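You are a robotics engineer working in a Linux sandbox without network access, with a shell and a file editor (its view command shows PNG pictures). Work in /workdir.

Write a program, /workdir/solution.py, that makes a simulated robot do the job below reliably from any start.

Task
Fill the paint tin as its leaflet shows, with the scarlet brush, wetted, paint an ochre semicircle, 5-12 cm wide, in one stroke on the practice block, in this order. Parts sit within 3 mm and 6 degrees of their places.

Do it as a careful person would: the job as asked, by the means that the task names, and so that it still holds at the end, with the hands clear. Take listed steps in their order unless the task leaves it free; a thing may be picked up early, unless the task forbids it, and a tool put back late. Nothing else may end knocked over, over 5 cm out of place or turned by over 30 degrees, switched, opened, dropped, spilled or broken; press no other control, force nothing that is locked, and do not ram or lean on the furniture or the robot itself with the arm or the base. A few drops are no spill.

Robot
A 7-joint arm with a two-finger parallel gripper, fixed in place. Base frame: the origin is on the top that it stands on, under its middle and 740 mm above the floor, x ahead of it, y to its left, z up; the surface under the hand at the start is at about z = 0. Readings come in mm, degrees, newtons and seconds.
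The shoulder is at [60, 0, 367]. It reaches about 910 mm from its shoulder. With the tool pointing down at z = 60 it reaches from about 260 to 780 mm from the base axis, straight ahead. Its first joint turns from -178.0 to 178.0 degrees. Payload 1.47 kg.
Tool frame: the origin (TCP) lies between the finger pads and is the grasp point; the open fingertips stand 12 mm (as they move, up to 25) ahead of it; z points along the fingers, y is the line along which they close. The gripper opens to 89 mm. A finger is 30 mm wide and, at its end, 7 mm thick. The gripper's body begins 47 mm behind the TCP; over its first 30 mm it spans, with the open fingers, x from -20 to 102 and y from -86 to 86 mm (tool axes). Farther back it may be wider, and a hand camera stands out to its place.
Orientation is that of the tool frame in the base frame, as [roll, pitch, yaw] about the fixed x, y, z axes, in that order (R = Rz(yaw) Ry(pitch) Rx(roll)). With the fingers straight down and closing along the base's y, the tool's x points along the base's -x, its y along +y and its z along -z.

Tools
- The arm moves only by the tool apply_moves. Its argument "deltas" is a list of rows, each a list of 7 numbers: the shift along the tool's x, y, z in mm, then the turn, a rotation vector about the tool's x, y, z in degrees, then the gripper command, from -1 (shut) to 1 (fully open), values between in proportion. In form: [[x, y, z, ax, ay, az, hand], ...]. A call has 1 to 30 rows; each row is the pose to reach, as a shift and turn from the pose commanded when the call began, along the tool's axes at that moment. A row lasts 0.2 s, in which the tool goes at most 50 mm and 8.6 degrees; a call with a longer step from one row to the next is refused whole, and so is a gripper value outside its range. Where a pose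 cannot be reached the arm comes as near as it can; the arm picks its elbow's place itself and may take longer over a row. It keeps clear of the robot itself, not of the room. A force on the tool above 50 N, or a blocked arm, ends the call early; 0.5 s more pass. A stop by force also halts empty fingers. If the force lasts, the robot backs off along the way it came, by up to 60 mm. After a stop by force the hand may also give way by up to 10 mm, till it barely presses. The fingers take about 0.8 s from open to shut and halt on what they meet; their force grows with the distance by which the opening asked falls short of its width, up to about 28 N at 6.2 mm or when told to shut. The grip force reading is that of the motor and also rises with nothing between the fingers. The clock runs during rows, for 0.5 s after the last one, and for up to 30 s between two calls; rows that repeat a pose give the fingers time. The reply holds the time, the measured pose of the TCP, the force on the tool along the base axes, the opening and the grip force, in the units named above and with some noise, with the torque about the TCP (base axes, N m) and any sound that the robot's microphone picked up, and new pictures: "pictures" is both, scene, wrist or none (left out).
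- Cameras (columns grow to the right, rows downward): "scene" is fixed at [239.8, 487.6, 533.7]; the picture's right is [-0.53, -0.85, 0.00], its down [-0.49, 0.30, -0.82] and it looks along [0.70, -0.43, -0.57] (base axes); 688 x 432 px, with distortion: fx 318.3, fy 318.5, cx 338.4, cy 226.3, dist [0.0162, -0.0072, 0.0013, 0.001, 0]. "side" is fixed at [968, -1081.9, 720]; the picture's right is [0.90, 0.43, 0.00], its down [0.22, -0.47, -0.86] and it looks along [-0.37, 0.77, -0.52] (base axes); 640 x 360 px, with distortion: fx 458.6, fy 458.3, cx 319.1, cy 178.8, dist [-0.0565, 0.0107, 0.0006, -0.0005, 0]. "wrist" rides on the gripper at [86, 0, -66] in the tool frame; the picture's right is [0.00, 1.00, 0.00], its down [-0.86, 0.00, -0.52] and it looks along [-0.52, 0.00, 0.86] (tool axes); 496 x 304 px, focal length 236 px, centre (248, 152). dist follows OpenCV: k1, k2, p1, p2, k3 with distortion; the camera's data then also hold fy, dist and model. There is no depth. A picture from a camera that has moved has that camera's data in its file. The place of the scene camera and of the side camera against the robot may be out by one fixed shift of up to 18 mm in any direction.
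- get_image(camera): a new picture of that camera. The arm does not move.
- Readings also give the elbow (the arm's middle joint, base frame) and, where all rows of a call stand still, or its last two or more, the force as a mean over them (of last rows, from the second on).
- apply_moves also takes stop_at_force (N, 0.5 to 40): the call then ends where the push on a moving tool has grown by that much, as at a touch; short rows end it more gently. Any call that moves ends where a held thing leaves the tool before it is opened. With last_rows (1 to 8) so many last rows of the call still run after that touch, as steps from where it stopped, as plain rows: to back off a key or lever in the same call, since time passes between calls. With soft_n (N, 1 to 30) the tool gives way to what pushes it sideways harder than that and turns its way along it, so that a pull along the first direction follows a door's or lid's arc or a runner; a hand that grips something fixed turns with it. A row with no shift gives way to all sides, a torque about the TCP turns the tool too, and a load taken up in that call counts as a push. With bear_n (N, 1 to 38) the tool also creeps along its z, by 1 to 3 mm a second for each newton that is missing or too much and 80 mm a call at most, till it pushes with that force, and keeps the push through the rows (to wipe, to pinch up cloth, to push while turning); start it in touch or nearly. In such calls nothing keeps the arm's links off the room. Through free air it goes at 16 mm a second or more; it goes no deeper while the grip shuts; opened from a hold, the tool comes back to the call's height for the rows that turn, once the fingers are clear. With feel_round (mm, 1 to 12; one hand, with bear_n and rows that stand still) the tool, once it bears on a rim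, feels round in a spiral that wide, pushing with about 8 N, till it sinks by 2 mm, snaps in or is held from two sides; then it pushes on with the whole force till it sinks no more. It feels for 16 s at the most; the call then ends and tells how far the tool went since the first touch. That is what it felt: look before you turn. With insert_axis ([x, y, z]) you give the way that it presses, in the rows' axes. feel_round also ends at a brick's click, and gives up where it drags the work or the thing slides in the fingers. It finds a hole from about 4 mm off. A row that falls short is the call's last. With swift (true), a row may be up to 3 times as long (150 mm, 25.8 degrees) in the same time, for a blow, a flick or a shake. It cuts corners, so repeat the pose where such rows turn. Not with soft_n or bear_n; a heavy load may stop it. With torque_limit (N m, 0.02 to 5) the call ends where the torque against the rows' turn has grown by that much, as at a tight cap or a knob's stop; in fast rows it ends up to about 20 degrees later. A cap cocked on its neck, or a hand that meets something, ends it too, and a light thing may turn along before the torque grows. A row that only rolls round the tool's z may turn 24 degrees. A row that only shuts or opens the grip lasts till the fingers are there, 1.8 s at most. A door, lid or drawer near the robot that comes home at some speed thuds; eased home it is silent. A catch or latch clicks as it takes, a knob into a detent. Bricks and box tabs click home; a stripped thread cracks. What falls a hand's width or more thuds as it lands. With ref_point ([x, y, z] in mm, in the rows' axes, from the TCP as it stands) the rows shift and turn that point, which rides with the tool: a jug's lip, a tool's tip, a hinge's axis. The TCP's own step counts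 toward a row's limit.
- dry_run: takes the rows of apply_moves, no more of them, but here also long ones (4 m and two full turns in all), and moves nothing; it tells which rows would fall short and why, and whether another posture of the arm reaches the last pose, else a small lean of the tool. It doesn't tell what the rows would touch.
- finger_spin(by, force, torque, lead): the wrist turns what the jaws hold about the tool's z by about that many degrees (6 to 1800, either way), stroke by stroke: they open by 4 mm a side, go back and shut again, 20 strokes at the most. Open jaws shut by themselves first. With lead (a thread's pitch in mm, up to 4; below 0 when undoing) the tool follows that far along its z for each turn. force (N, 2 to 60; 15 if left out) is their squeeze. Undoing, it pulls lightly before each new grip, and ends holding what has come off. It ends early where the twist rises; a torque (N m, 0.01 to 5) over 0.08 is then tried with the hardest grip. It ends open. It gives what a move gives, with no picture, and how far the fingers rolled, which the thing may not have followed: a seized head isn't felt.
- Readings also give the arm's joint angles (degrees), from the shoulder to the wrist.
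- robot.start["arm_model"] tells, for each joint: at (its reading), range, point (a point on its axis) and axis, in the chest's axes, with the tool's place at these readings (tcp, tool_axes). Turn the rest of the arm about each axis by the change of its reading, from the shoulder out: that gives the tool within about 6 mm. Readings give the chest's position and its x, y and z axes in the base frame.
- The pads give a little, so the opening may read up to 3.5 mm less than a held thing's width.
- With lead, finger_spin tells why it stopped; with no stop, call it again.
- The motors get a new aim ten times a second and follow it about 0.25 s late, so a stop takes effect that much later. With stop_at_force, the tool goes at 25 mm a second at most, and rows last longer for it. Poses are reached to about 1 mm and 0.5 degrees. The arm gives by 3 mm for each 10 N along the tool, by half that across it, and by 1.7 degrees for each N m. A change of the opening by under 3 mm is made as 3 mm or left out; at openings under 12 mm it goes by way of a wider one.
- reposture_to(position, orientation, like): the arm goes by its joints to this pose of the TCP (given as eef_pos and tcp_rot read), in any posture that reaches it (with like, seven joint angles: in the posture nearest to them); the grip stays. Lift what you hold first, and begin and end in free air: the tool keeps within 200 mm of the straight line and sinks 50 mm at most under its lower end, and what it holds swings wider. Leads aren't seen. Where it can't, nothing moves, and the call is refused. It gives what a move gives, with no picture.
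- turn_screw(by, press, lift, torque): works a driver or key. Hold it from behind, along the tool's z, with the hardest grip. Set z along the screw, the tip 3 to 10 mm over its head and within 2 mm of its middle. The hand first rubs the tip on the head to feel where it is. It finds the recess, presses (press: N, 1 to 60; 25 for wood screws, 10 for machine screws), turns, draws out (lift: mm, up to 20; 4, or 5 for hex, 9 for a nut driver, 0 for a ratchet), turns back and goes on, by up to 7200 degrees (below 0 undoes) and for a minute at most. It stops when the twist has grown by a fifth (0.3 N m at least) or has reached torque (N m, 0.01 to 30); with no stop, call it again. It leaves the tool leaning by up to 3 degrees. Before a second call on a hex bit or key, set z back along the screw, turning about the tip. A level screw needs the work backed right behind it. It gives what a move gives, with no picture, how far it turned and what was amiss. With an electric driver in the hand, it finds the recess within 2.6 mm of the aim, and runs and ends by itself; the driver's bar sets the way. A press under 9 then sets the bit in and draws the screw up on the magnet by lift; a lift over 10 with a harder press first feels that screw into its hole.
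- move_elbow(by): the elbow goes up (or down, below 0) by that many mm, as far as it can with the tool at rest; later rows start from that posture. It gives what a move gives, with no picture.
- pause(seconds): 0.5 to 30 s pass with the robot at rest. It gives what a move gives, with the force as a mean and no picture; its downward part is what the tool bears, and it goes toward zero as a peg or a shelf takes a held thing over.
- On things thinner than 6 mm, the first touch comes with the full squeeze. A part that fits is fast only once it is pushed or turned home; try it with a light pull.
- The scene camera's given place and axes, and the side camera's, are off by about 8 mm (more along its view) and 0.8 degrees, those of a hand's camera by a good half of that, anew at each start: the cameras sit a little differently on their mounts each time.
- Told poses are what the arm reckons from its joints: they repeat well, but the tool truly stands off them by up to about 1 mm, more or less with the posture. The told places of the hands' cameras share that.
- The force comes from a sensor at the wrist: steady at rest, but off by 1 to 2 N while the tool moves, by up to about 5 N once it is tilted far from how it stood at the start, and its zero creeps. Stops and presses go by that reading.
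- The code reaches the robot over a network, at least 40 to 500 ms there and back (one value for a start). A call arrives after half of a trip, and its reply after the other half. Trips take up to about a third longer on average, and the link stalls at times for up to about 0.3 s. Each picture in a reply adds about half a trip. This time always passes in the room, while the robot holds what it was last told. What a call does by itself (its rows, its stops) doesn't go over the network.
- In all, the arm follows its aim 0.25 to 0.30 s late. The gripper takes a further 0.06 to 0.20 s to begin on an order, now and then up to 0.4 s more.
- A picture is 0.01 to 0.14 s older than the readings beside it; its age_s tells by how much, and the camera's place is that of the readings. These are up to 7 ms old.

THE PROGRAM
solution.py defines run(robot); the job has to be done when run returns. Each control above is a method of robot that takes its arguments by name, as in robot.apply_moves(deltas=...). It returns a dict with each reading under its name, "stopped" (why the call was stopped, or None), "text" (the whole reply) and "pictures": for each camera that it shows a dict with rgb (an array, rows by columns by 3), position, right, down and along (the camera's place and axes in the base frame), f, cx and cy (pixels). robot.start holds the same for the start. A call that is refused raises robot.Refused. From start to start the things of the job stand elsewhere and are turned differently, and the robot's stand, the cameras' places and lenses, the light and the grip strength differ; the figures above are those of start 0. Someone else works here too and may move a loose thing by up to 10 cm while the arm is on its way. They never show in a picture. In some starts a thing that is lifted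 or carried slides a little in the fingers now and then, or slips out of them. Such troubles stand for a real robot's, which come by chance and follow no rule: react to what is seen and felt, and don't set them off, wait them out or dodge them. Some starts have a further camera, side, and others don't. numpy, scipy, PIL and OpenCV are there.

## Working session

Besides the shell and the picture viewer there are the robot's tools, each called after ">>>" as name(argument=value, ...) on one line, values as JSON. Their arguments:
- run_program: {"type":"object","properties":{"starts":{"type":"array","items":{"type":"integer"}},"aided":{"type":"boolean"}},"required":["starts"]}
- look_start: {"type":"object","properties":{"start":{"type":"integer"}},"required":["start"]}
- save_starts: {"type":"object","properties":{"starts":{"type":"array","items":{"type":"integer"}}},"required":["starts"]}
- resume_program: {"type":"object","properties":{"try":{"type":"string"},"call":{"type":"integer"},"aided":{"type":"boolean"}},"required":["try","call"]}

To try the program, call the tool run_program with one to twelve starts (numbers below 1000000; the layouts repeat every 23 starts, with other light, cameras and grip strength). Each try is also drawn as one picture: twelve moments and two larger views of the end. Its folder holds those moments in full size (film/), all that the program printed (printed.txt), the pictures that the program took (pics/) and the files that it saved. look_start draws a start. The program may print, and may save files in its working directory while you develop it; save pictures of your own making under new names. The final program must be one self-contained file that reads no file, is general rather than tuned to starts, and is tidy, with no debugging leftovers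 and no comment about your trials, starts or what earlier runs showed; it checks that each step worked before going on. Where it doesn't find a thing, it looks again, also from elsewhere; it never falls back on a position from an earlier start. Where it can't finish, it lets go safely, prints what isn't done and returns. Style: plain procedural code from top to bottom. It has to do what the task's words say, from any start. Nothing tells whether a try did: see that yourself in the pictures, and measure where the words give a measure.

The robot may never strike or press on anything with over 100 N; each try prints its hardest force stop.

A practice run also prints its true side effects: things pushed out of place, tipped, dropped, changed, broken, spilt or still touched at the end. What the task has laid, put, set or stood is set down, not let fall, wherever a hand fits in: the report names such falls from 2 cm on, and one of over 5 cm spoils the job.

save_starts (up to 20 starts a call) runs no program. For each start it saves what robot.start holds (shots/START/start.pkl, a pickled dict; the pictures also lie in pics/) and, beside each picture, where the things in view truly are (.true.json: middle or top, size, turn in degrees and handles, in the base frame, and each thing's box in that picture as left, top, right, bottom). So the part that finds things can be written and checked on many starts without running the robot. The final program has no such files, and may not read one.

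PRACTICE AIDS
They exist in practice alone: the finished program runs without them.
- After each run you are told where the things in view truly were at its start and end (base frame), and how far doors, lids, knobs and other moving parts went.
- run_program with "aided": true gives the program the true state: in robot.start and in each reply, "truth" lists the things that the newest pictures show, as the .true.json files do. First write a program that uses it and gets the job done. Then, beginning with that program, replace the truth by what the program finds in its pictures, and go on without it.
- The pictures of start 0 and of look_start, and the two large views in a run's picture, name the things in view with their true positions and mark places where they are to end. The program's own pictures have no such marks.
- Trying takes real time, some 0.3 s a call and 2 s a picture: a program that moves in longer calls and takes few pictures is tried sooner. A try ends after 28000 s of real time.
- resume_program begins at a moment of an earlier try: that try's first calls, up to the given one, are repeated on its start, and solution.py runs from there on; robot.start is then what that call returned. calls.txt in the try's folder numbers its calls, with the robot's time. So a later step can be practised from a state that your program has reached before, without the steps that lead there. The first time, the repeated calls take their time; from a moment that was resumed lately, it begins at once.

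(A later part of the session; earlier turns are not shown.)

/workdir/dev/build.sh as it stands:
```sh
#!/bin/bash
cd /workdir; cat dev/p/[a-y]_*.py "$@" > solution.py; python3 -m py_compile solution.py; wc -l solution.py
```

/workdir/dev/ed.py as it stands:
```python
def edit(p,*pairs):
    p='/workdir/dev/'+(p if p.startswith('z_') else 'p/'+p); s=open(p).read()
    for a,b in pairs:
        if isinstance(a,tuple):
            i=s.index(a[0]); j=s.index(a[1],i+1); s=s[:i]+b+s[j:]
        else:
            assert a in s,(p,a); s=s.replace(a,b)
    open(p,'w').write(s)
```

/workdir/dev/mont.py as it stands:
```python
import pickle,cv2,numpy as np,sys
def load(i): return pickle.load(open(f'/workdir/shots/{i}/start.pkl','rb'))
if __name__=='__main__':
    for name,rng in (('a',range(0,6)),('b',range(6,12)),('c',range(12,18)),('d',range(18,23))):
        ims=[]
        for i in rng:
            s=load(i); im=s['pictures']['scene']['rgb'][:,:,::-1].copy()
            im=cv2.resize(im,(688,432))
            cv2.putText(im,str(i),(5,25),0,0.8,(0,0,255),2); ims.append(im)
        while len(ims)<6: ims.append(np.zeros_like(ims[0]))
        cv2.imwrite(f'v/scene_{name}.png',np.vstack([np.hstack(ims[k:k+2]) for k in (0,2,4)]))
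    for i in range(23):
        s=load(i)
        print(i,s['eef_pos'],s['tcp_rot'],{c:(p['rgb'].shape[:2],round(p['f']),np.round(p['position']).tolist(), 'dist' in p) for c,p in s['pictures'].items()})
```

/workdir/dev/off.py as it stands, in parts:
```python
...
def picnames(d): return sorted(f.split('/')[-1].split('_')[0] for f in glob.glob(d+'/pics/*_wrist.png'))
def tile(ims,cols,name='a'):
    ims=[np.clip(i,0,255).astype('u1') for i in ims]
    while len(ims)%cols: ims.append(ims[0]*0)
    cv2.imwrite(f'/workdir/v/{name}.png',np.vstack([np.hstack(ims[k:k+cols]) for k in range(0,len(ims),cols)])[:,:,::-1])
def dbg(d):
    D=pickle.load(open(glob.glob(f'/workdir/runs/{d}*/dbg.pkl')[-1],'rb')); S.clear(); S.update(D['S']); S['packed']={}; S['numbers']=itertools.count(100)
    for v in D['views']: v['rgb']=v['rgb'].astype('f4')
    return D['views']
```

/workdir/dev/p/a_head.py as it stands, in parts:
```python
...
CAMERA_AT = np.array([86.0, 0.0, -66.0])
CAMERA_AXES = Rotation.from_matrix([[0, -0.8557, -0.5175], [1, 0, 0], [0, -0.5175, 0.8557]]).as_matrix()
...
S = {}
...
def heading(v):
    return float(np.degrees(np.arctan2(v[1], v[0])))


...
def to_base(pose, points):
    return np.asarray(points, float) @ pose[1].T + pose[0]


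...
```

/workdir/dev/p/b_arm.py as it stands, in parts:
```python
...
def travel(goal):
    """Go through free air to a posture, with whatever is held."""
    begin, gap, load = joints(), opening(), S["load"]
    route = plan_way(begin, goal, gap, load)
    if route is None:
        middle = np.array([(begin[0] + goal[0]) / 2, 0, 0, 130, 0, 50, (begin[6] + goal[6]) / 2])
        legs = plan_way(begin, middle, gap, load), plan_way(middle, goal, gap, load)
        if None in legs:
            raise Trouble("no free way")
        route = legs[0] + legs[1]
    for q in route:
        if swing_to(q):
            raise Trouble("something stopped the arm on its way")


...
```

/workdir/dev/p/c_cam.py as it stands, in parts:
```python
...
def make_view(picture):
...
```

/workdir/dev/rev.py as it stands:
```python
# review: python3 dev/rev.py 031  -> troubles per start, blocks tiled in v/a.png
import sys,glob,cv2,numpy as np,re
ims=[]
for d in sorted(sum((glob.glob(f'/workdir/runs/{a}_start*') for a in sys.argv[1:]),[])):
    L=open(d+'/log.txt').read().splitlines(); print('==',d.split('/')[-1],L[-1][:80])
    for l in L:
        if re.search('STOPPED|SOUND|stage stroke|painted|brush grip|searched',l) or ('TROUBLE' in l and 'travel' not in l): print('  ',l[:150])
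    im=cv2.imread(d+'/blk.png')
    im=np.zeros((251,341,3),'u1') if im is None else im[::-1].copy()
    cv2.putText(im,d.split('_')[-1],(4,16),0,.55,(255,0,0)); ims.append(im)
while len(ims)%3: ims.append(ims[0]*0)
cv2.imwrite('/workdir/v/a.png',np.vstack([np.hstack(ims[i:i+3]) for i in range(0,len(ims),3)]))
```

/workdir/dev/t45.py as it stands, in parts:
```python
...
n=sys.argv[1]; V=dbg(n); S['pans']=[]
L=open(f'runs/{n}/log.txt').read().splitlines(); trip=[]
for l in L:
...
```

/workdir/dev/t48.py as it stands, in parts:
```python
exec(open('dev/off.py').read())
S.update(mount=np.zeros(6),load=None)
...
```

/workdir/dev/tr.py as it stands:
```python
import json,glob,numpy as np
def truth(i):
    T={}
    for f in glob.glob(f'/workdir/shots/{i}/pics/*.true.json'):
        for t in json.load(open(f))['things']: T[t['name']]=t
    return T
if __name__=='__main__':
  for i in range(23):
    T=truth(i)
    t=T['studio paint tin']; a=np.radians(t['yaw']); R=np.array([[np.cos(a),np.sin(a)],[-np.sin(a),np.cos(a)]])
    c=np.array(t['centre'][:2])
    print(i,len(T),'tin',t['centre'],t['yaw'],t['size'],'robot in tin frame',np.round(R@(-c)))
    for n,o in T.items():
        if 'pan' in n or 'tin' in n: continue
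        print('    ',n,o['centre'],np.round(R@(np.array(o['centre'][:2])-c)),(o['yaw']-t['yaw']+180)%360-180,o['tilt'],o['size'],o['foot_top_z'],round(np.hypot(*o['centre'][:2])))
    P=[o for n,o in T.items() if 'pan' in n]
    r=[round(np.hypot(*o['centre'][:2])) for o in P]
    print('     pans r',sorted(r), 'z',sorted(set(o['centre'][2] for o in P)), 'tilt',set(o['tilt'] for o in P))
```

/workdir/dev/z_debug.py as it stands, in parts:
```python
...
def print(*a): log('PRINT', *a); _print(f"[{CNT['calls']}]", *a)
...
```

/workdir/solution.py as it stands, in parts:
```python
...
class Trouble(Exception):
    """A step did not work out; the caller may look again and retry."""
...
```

View /workdir/v/a.png

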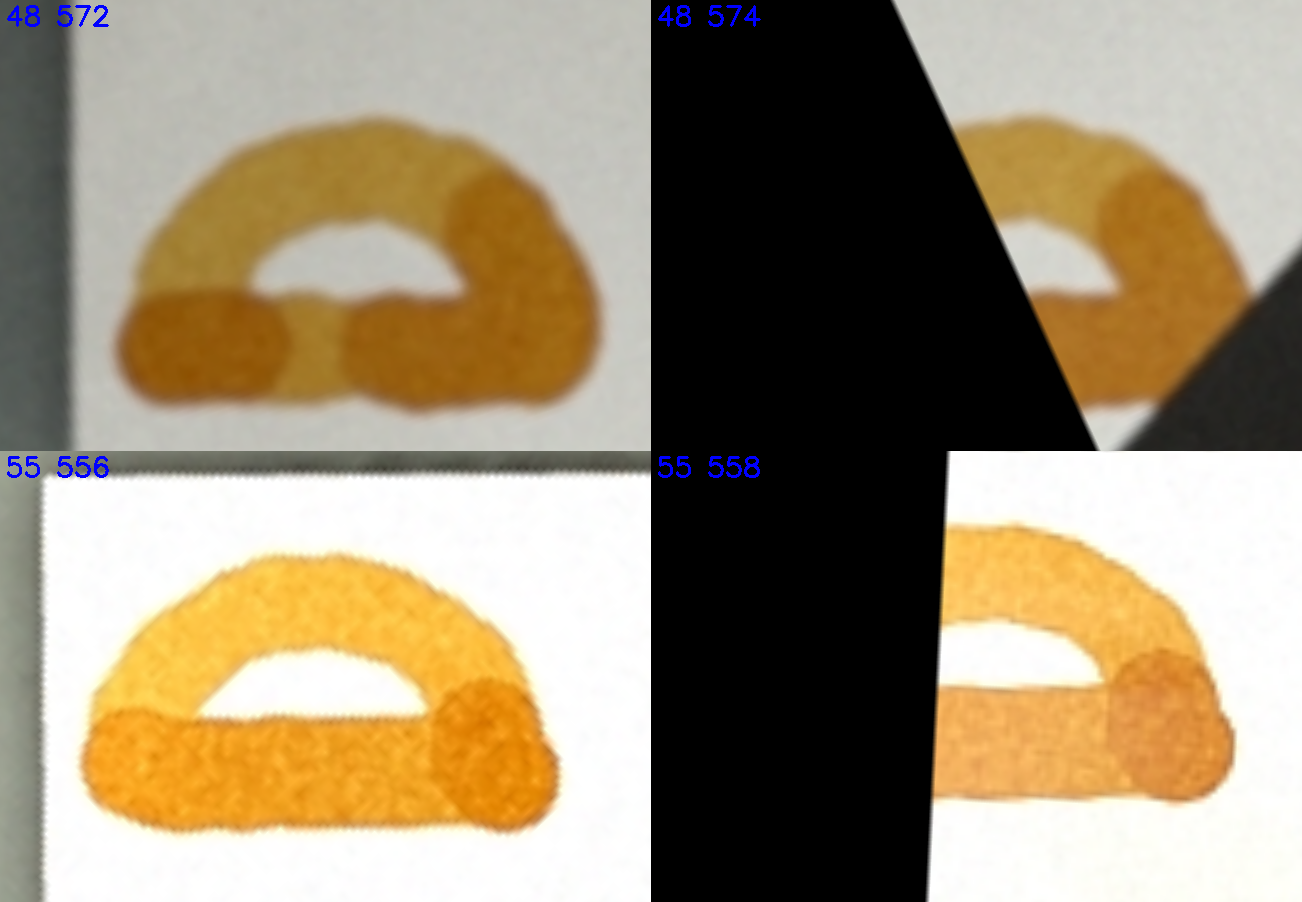

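View /workdir/v/b.png

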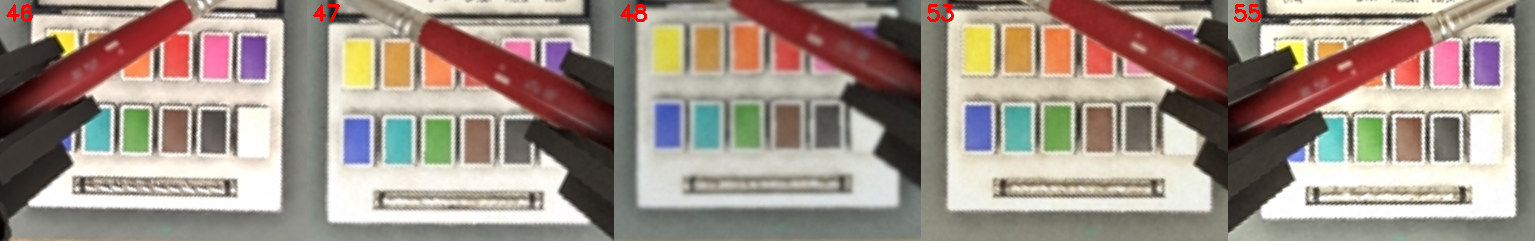

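```bash
cd /workdir; for n in 47 49 52 53 55; do echo "$n pauses: $(grep pause runs/043_start$n/calls.txt | cut -d' ' -f1 | tr '\n' ' ')"; done; cat > dev/t49.py <<'E'
exec(open('dev/off.py').read())
# pictures of a clean run around given calls: picture number = calls + pictures so far + k
n=sys.argv[1]; d=f'runs/{n}'; names=sorted(picnames(d),key=int)
calls=[int(nm)-k for k,nm in enumerate(names)]
lo,hi=int(sys.argv[2]),int(sys.argv[3]); ims=[]
for nm,c in zip(names,calls):
    if lo<=c<=hi:
        im=cv2.imread(f'{d}/pics/{nm}_wrist.png')[20:250,110:390,::-1].copy(); cv2.putText(im,str(c),(3,18),0,0.6,(255,0,0),2); ims.append(im)
print(len(ims),calls[-3:]); tile(ims[:20],5)
E
ls runs/043_start47/pics | head -8 | tr '\n' ' '; head -8 runs/043_start47/calls.txt
```

```text
47 pauses: 224 323 345 364 387 490 
49 pauses: 218 401 474 564 
52 pauses: 196 299 462 
53 pauses: 214 257 455 531 
55 pauses: 159 390 470 
000_scene.json 000_scene.png 000_side.json 000_side.png 000_wrist.json 000_wrist.png 005_wrist.json 005_wrist.png 1 3.5 s reposture_to
2 5.3 s reposture_to
3 7.1 s reposture_to
4 7.9 s apply_moves
5 10.6 s reposture_to
6 12.4 s reposture_to
7 14.2 s reposture_to
8 15.1 s apply_moves
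```

```bash
cd /workdir && python3 dev/t49.py 043_start47 212 392
```

```text
43 [442, 456, 457]
```

```bash
cd /workdir && python3 dev/t49.py 043_start47 305 392
```

```text
20 [442, 456, 457]
```

View /workdir/v/a.png

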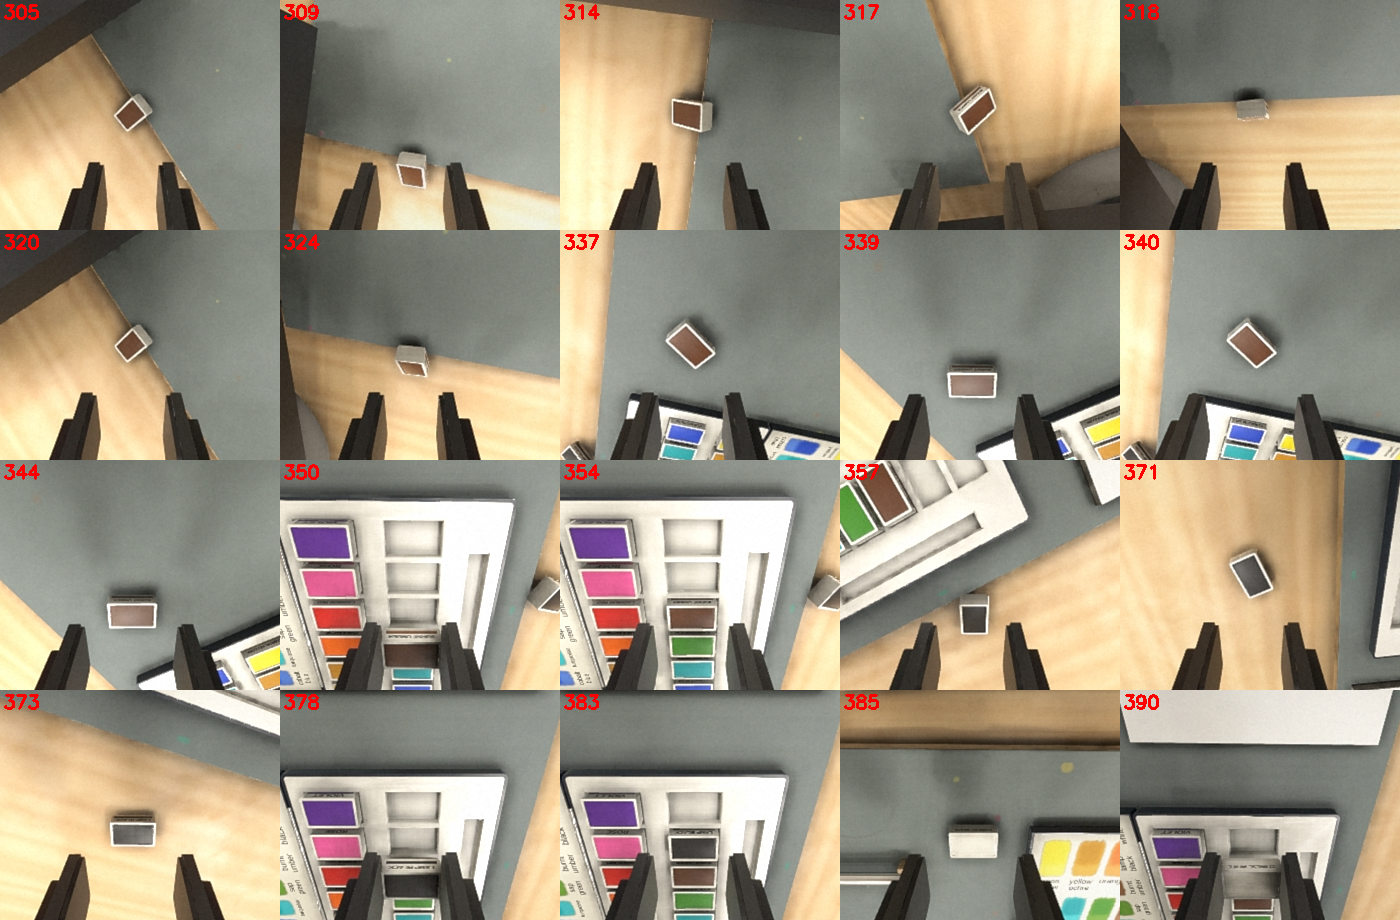

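```bash
cd /workdir && grep -c "met something on the way" runs/03[1-9]*/log.txt runs/04*/log.txt 2>/dev/null | grep -v ":0"; grep -A5 "turning 9" runs/035_start24/log.txt | cut -c1-220; python3 - <<'E'
exec(open('dev/off.py').read())
d='runs/043_start47'; names=sorted(picnames(d),key=int); S.update(mount=np.zeros(6),load=None)
for k,nm in enumerate(names):
    if 268<=int(nm)-k<=326:
        v=make_view({**json.load(open(f'{d}/pics/{nm}_wrist.json')),'rgb':np.zeros((2,2,3))}); R=v['told'][1]@CAMERA_AXES.T
        p=v['told'][0]-R@CAMERA_AT
        if p[2]<110 and np.linalg.norm(p[:2]-[191,138])<45: print(nm,int(nm)-k,p.round(),'z',R[:,2].round(2),'x',R[:,0].round(2))
E
```

```text
runs/031_start25/log.txt:2
runs/031_start26/log.txt:2
[296 t556] turning 9 46 ([90.0, 0.0, -12.0, -8.0, 0.8], 0.0, np.float64(33.0), np.float64(16.0), array([ -4.,  10.,   5., 168.,  66.,  47.,  15.]))
[302 t574] check_pan 9 v75 -173.8 | burnt umber wh d[1.4 1.8 0.6] tilt 44 yaw 6.0
[304 t578]   down err(tool) [-0.1  0.2  0.3] rot [-0.1  0.  -0.1] 
[306 t581] took 20.1 28.0
[312 t593]   down err(tool) [ 0.4 -0.1 -8.2] rot [-0.1 -0.   0. ] stopped
[312 t593] touch 0.2 [-0.6, -0.6, 1.8] 19.7
354 276 [207. 133.  82.] z [-0.26  0.41 -0.87] x [-0.1   0.89  0.44]
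360 281 [223. 143.  93.] z [-0.26 -0.03 -0.97] x [-0.96 -0.11  0.26]
363 283 [201. 138.  99.] z [-0.25  0.06 -0.97] x [ 0.94 -0.22 -0.26]
365 284 [192. 149. 100.] z [-0.02 -0.26 -0.97] x [ 0.06  0.96 -0.26]
375 292 [204. 131.  82.] z [-0.28  0.66 -0.7 ] x [ 0.07 -0.71 -0.7 ]
384 300 [193. 173.  94.] z [-0.02 -0.26 -0.97] x [-0.06 -0.96  0.26]
387 302 [201. 138.  99.] z [-0.25  0.06 -0.97] x [ 0.94 -0.23 -0.26]
389 303 [189. 149.  99.] z [ 0.08 -0.24 -0.97] x [-0.28  0.93 -0.26]
397 309 [208. 139.  88.] z [-0.27  0.38 -0.88] x [-0.08  0.91  0.41]
403 314 [223. 144.  94.] z [-0.26 -0.03 -0.96] x [-0.96 -0.11  0.26]
407 317 [201. 137.  99.] z [-0.25  0.06 -0.97] x [ 0.94 -0.22 -0.26]
409 318 [192. 150.  99.] z [-0.02 -0.26 -0.97] x [ 0.05  0.96 -0.26]
417 324 [208. 135.  89.] z [-0.21  0.06 -0.98] x [-0.09  0.99  0.08]
```

```bash
cd /workdir && dev/build.sh dev/z_debug.py
```

```text
2223 solution.py
```

>>> run_program(starts=[47,52], aided=true)

```text
start 47: the program ran to its end; ended at 946 s after 488 calls; force stops 0; side effects: none; picture: runs/044_start47/film.png
truly, at the start (base frame, mm): studio paint tin middle [490.0, 230.0, 17.0], turned 0.0 degrees; lemon yellow whole pan middle [285.0, 69.0, 6.0], turned 3.0 degrees; yellow ochre whole pan middle [175.0, 28.0, 6.0], turned -94.0 degrees; orange whole pan middle [516.0, 447.0, 18.0], turned -37.0 degrees; cadmium red whole pan middle [254.0, 426.0, 18.0], turned -70.0 degrees; rose whole pan middle [158.0, 193.0, 18.0], turned 166.0 degrees; violet whole pan middle [276.0, 250.0, 18.0], turned -150.0 degrees; cobalt blue whole pan middle [190.0, 420.0, 18.0], turned -53.0 degrees; turquoise whole pan middle [224.0, 256.0, 18.0], turned 140.0 degrees; sap green whole pan middle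 [363.0, 257.0, 18.0], turned 170.0 degrees; burnt umber whole pan middle [191.0, 138.0, 14.0], turned 6.0 degrees; lamp black whole pan middle [509.0, 129.0, 12.0], turned -28.0 degrees; chinese white whole pan middle [373.0, 408.0, 18.0], turned 90.0 degrees; travel brush tube middle [290.0, 380.0, 24.0], turned 0.0 degrees; scarlet brush middle [765.0, 320.0, 27.0], turned 180.0 degrees; practice block middle [695.0, 220.0, 16.0], turned 0.0 degrees
truly, at the end (base frame, mm): studio paint tin middle [489.0, 230.0, 17.0], turned 0.0 degrees; lemon yellow whole pan middle [430.0, 267.0, 22.0], turned 179.0 degrees; yellow ochre whole pan middle [453.0, 267.0, 22.0], turned 180.0 degrees; orange whole pan middle [477.0, 266.0, 22.0], turned 180.0 degrees; cadmium red whole pan middle [501.0, 267.0, 22.0], turned 180.0 degrees; rose whole pan middle [525.0, 266.0, 22.0], turned 179.0 degrees; violet whole pan middle [549.0, 266.0, 22.0], turned -180.0 degrees; cobalt blue whole pan middle [430.0, 220.0, 22.0], turned 0.0 degrees; turquoise whole pan middle [453.0, 221.0, 22.0], turned 180.0 degrees; sap green whole pan middle [478.0, 221.0, 22.0], turned 179.0 degrees; burnt umber whole pan middle [501.0, 220.0, 22.0], turned -180.0 degrees; lamp black whole pan middle [525.0, 220.0, 22.0], turned 180.0 degrees; chinese white whole pan middle [548.0, 220.0, 22.0], turned 0.0 degrees; travel brush tube middle [488.0, 185.0, 21.0], turned 0.0 degrees; scarlet brush middle [770.0, 320.0, 27.0], turned 178.0 degrees; practice block middle [695.0, 220.0, 16.0], turned 0.0 degrees
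[334] Trying again: the fingers met something on the way down
[483] The tin is filled and the semicircle is painted.
real 856 cpu 81 calls 484 looks 105

start 52: the program ran to its end; ended at 880 s after 462 calls; force stops 0; side effects: none; picture: runs/044_start52/film.png
truly, at the start (base frame, mm): studio paint tin middle [429.0, 81.0, 17.0], turned -134.0 degrees; lemon yellow whole pan middle [584.0, 229.0, 18.0], turned 117.0 degrees; yellow ochre whole pan middle [404.0, 208.0, 10.0], turned -54.0 degrees; orange whole pan middle [667.0, 13.0, 18.0], turned -162.0 degrees; cadmium red whole pan middle [766.0, 237.0, 18.0], turned 23.0 degrees; rose whole pan middle [565.0, 276.0, 18.0], turned 74.0 degrees; violet whole pan middle [391.0, 416.0, 6.0], turned -81.0 degrees; cobalt blue whole pan middle [762.0, 127.0, 18.0], turned 119.0 degrees; turquoise whole pan middle [460.0, 274.0, 6.0], turned -47.0 degrees; sap green whole pan middle [522.0, 191.0, 18.0], turned -131.0 degrees; burnt umber whole pan middle [642.0, 351.0, 18.0], turned 94.0 degrees; lamp black whole pan middle [585.0, 323.0, 18.0], turned 103.0 degrees; chinese white whole pan middle [645.0, 138.0, 18.0], turned 146.0 degrees; travel brush tube middle [677.0, 120.0, 24.0], turned -134.0 degrees; scarlet brush middle [303.0, -179.0, 27.0], turned 46.0 degrees; practice block middle [280.0, -59.0, 16.0], turned -134.0 degrees
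truly, at the end (base frame, mm): studio paint tin middle [429.0, 81.0, 17.0], turned -134.0 degrees; lemon yellow whole pan middle [495.0, 98.0, 22.0], turned 46.0 degrees; yellow ochre whole pan middle [479.0, 81.0, 22.0], turned -134.0 degrees; orange whole pan middle [462.0, 64.0, 22.0], turned -134.0 degrees; cadmium red whole pan middle [446.0, 47.0, 22.0], turned -134.0 degrees; rose whole pan middle [430.0, 30.0, 22.0], turned 46.0 degrees; violet whole pan middle [413.0, 13.0, 22.0], turned -134.0 degrees; cobalt blue whole pan middle [463.0, 131.0, 22.0], turned 46.0 degrees; turquoise whole pan middle [446.0, 113.0, 22.0], turned -134.0 degrees; sap green whole pan middle [430.0, 97.0, 22.0], turned -134.0 degrees; burnt umber whole pan middle [413.0, 79.0, 22.0], turned -134.0 degrees; lamp black whole pan middle [396.0, 62.0, 22.0], turned 46.0 degrees; chinese white whole pan middle [380.0, 45.0, 22.0], turned 46.0 degrees; travel brush tube middle [396.0, 113.0, 21.0], turned -134.0 degrees; scarlet brush middle [303.0, -178.0, 27.0], turned 46.0 degrees; practice block middle [280.0, -59.0, 16.0], turned -134.0 degrees
[197] Trying again: something stopped the arm on its way
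[211] Trying again: the pan did not show as it was
[457] The tin is filled and the semicircle is painted.
real 790 cpu 61 calls 458 looks 101
```

```bash
cd /workdir && dev/build.sh && python3 dev/rev.py 044 | cut -c1-170 | grep -v "stage\|brush grip"; awk -F'[][ ]' '$2>312 && $2<350' runs/044_start47/log.txt | cut -c1-220; grep "examine.*umber" runs/044_start47/log.txt | cut -c1-200; python3 - <<'E'
exec(open('dev/off.py').read())
V=dbg('044_start47'); print('mat',S['mat'][0],heading(S['mat'][1][:,0]),S['mat half'],'front edge y',to_base(S['mat'],[-300,-S['mat half'][1],0]))
E
```

```text
2145 solution.py
== 044_start47 [483 t943] PRINT The tin is filled and the semicircle is painted.
   [320 t610] take TROUBLE the fingers met something on the way down
   [481 t940] painted True v103
   [483 t943] PRINT The tin is filled and the semicircle is painted.
== 044_start52 [457 t876] PRINT The tin is filled and the semicircle is painted.
   [197 t372] STOPPED reposture_to the held thing left the tool; the commanded pose is now the measured one
   [211 t396] check_pan TROUBLE the pan did not show as it was
   [219 t412] searched
   [455 t872] painted True v99
   [457 t876] PRINT The tin is filled and the semicircle is painted.
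[318 t606] check_pan 9 v75 -174.0 | burnt umber wh d[-0.3 -1.1  0.7] tilt 44 yaw 6.0
[320 t610]   down err(tool) [-1.9 -0.2 -2.4] rot [-0.1  0.1 -0.2] stopped
[320 t610] take TROUBLE the fingers met something on the way down
[331 t628] examine [-299.3  -92.4   14.3] v78 (9, 42, 6) | burnt umber wh d[-0.5 -0.9  0.3] tilt 44 yaw 5.0
[334 t634] PRINT Trying again: the fingers met something on the way down
[336 t637] turning 9 42 ([90.0, -20.0, 12.0, -4.0, 0.3], -20.0, np.float64(26.0), np.float64(17.6), array([  29.,   -2.,   -0.,  173.,   66.,   27., -134.]))
[339 t650] check_pan 9 v80 6.1 | burnt umber wh d[-0.5 -0.9  0.3] tilt 44 yaw 5.0
[341 t654]   down err(tool) [ 0.3 -0.6 -0.6] rot [-0.2  0.1  0.4] 
[343 t657] took 20.3 24.6
[347 t668]   down err(tool) [-2.7 -0.  -7.1] rot [-0.1  0.1  0. ] stopped
[347 t668] touch -0.36 [-0.6, -0.7, -0.3] 20.3
[349 t671] aside [-140.6  -25.    12.9]
[125 t246] examine [-298.5  -95.5   14. ] v43 (9, 46, -174) | burnt umber wh d[-0.3 -1.1  0.7] tilt 45 yaw 6.0
[331 t628] examine [-299.3  -92.4   14.3] v78 (9, 42, 6) | burnt umber wh d[-0.5 -0.9  0.3] tilt 44 yaw 5.0
[351 t676] examine [-140.6  -25.    12.9] v81 (9, 0, 148) | burnt umber wh d[ 0.6 -0.9  0.5] tilt 0 yaw -32.0
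mat [490.22 306.14  -0.  ] -0.08772226570566351 [399.7 159.7] front edge y [189.97 146.9    0.  ]
```

```bash
cd /workdir && python3 - <<'E'
exec(open('/workdir/dev/ed.py').read())
edit('b_arm.py',('''raise Trouble("something stopped the arm on its way")''','''raise Trouble(f"the arm stopped on its way ({S['now']['stopped'] or 'it fell short'})")'''))
E
dev/build.sh && cp solution.py dev/sol_v2.py && diff dev/sol_v1.py solution.py
```

```text
2145 solution.py
400c400
<             raise Trouble("something stopped the arm on its way")
---
>             raise Trouble(f"the arm stopped on its way ({S['now']['stopped'] or 'it fell short'})")
```

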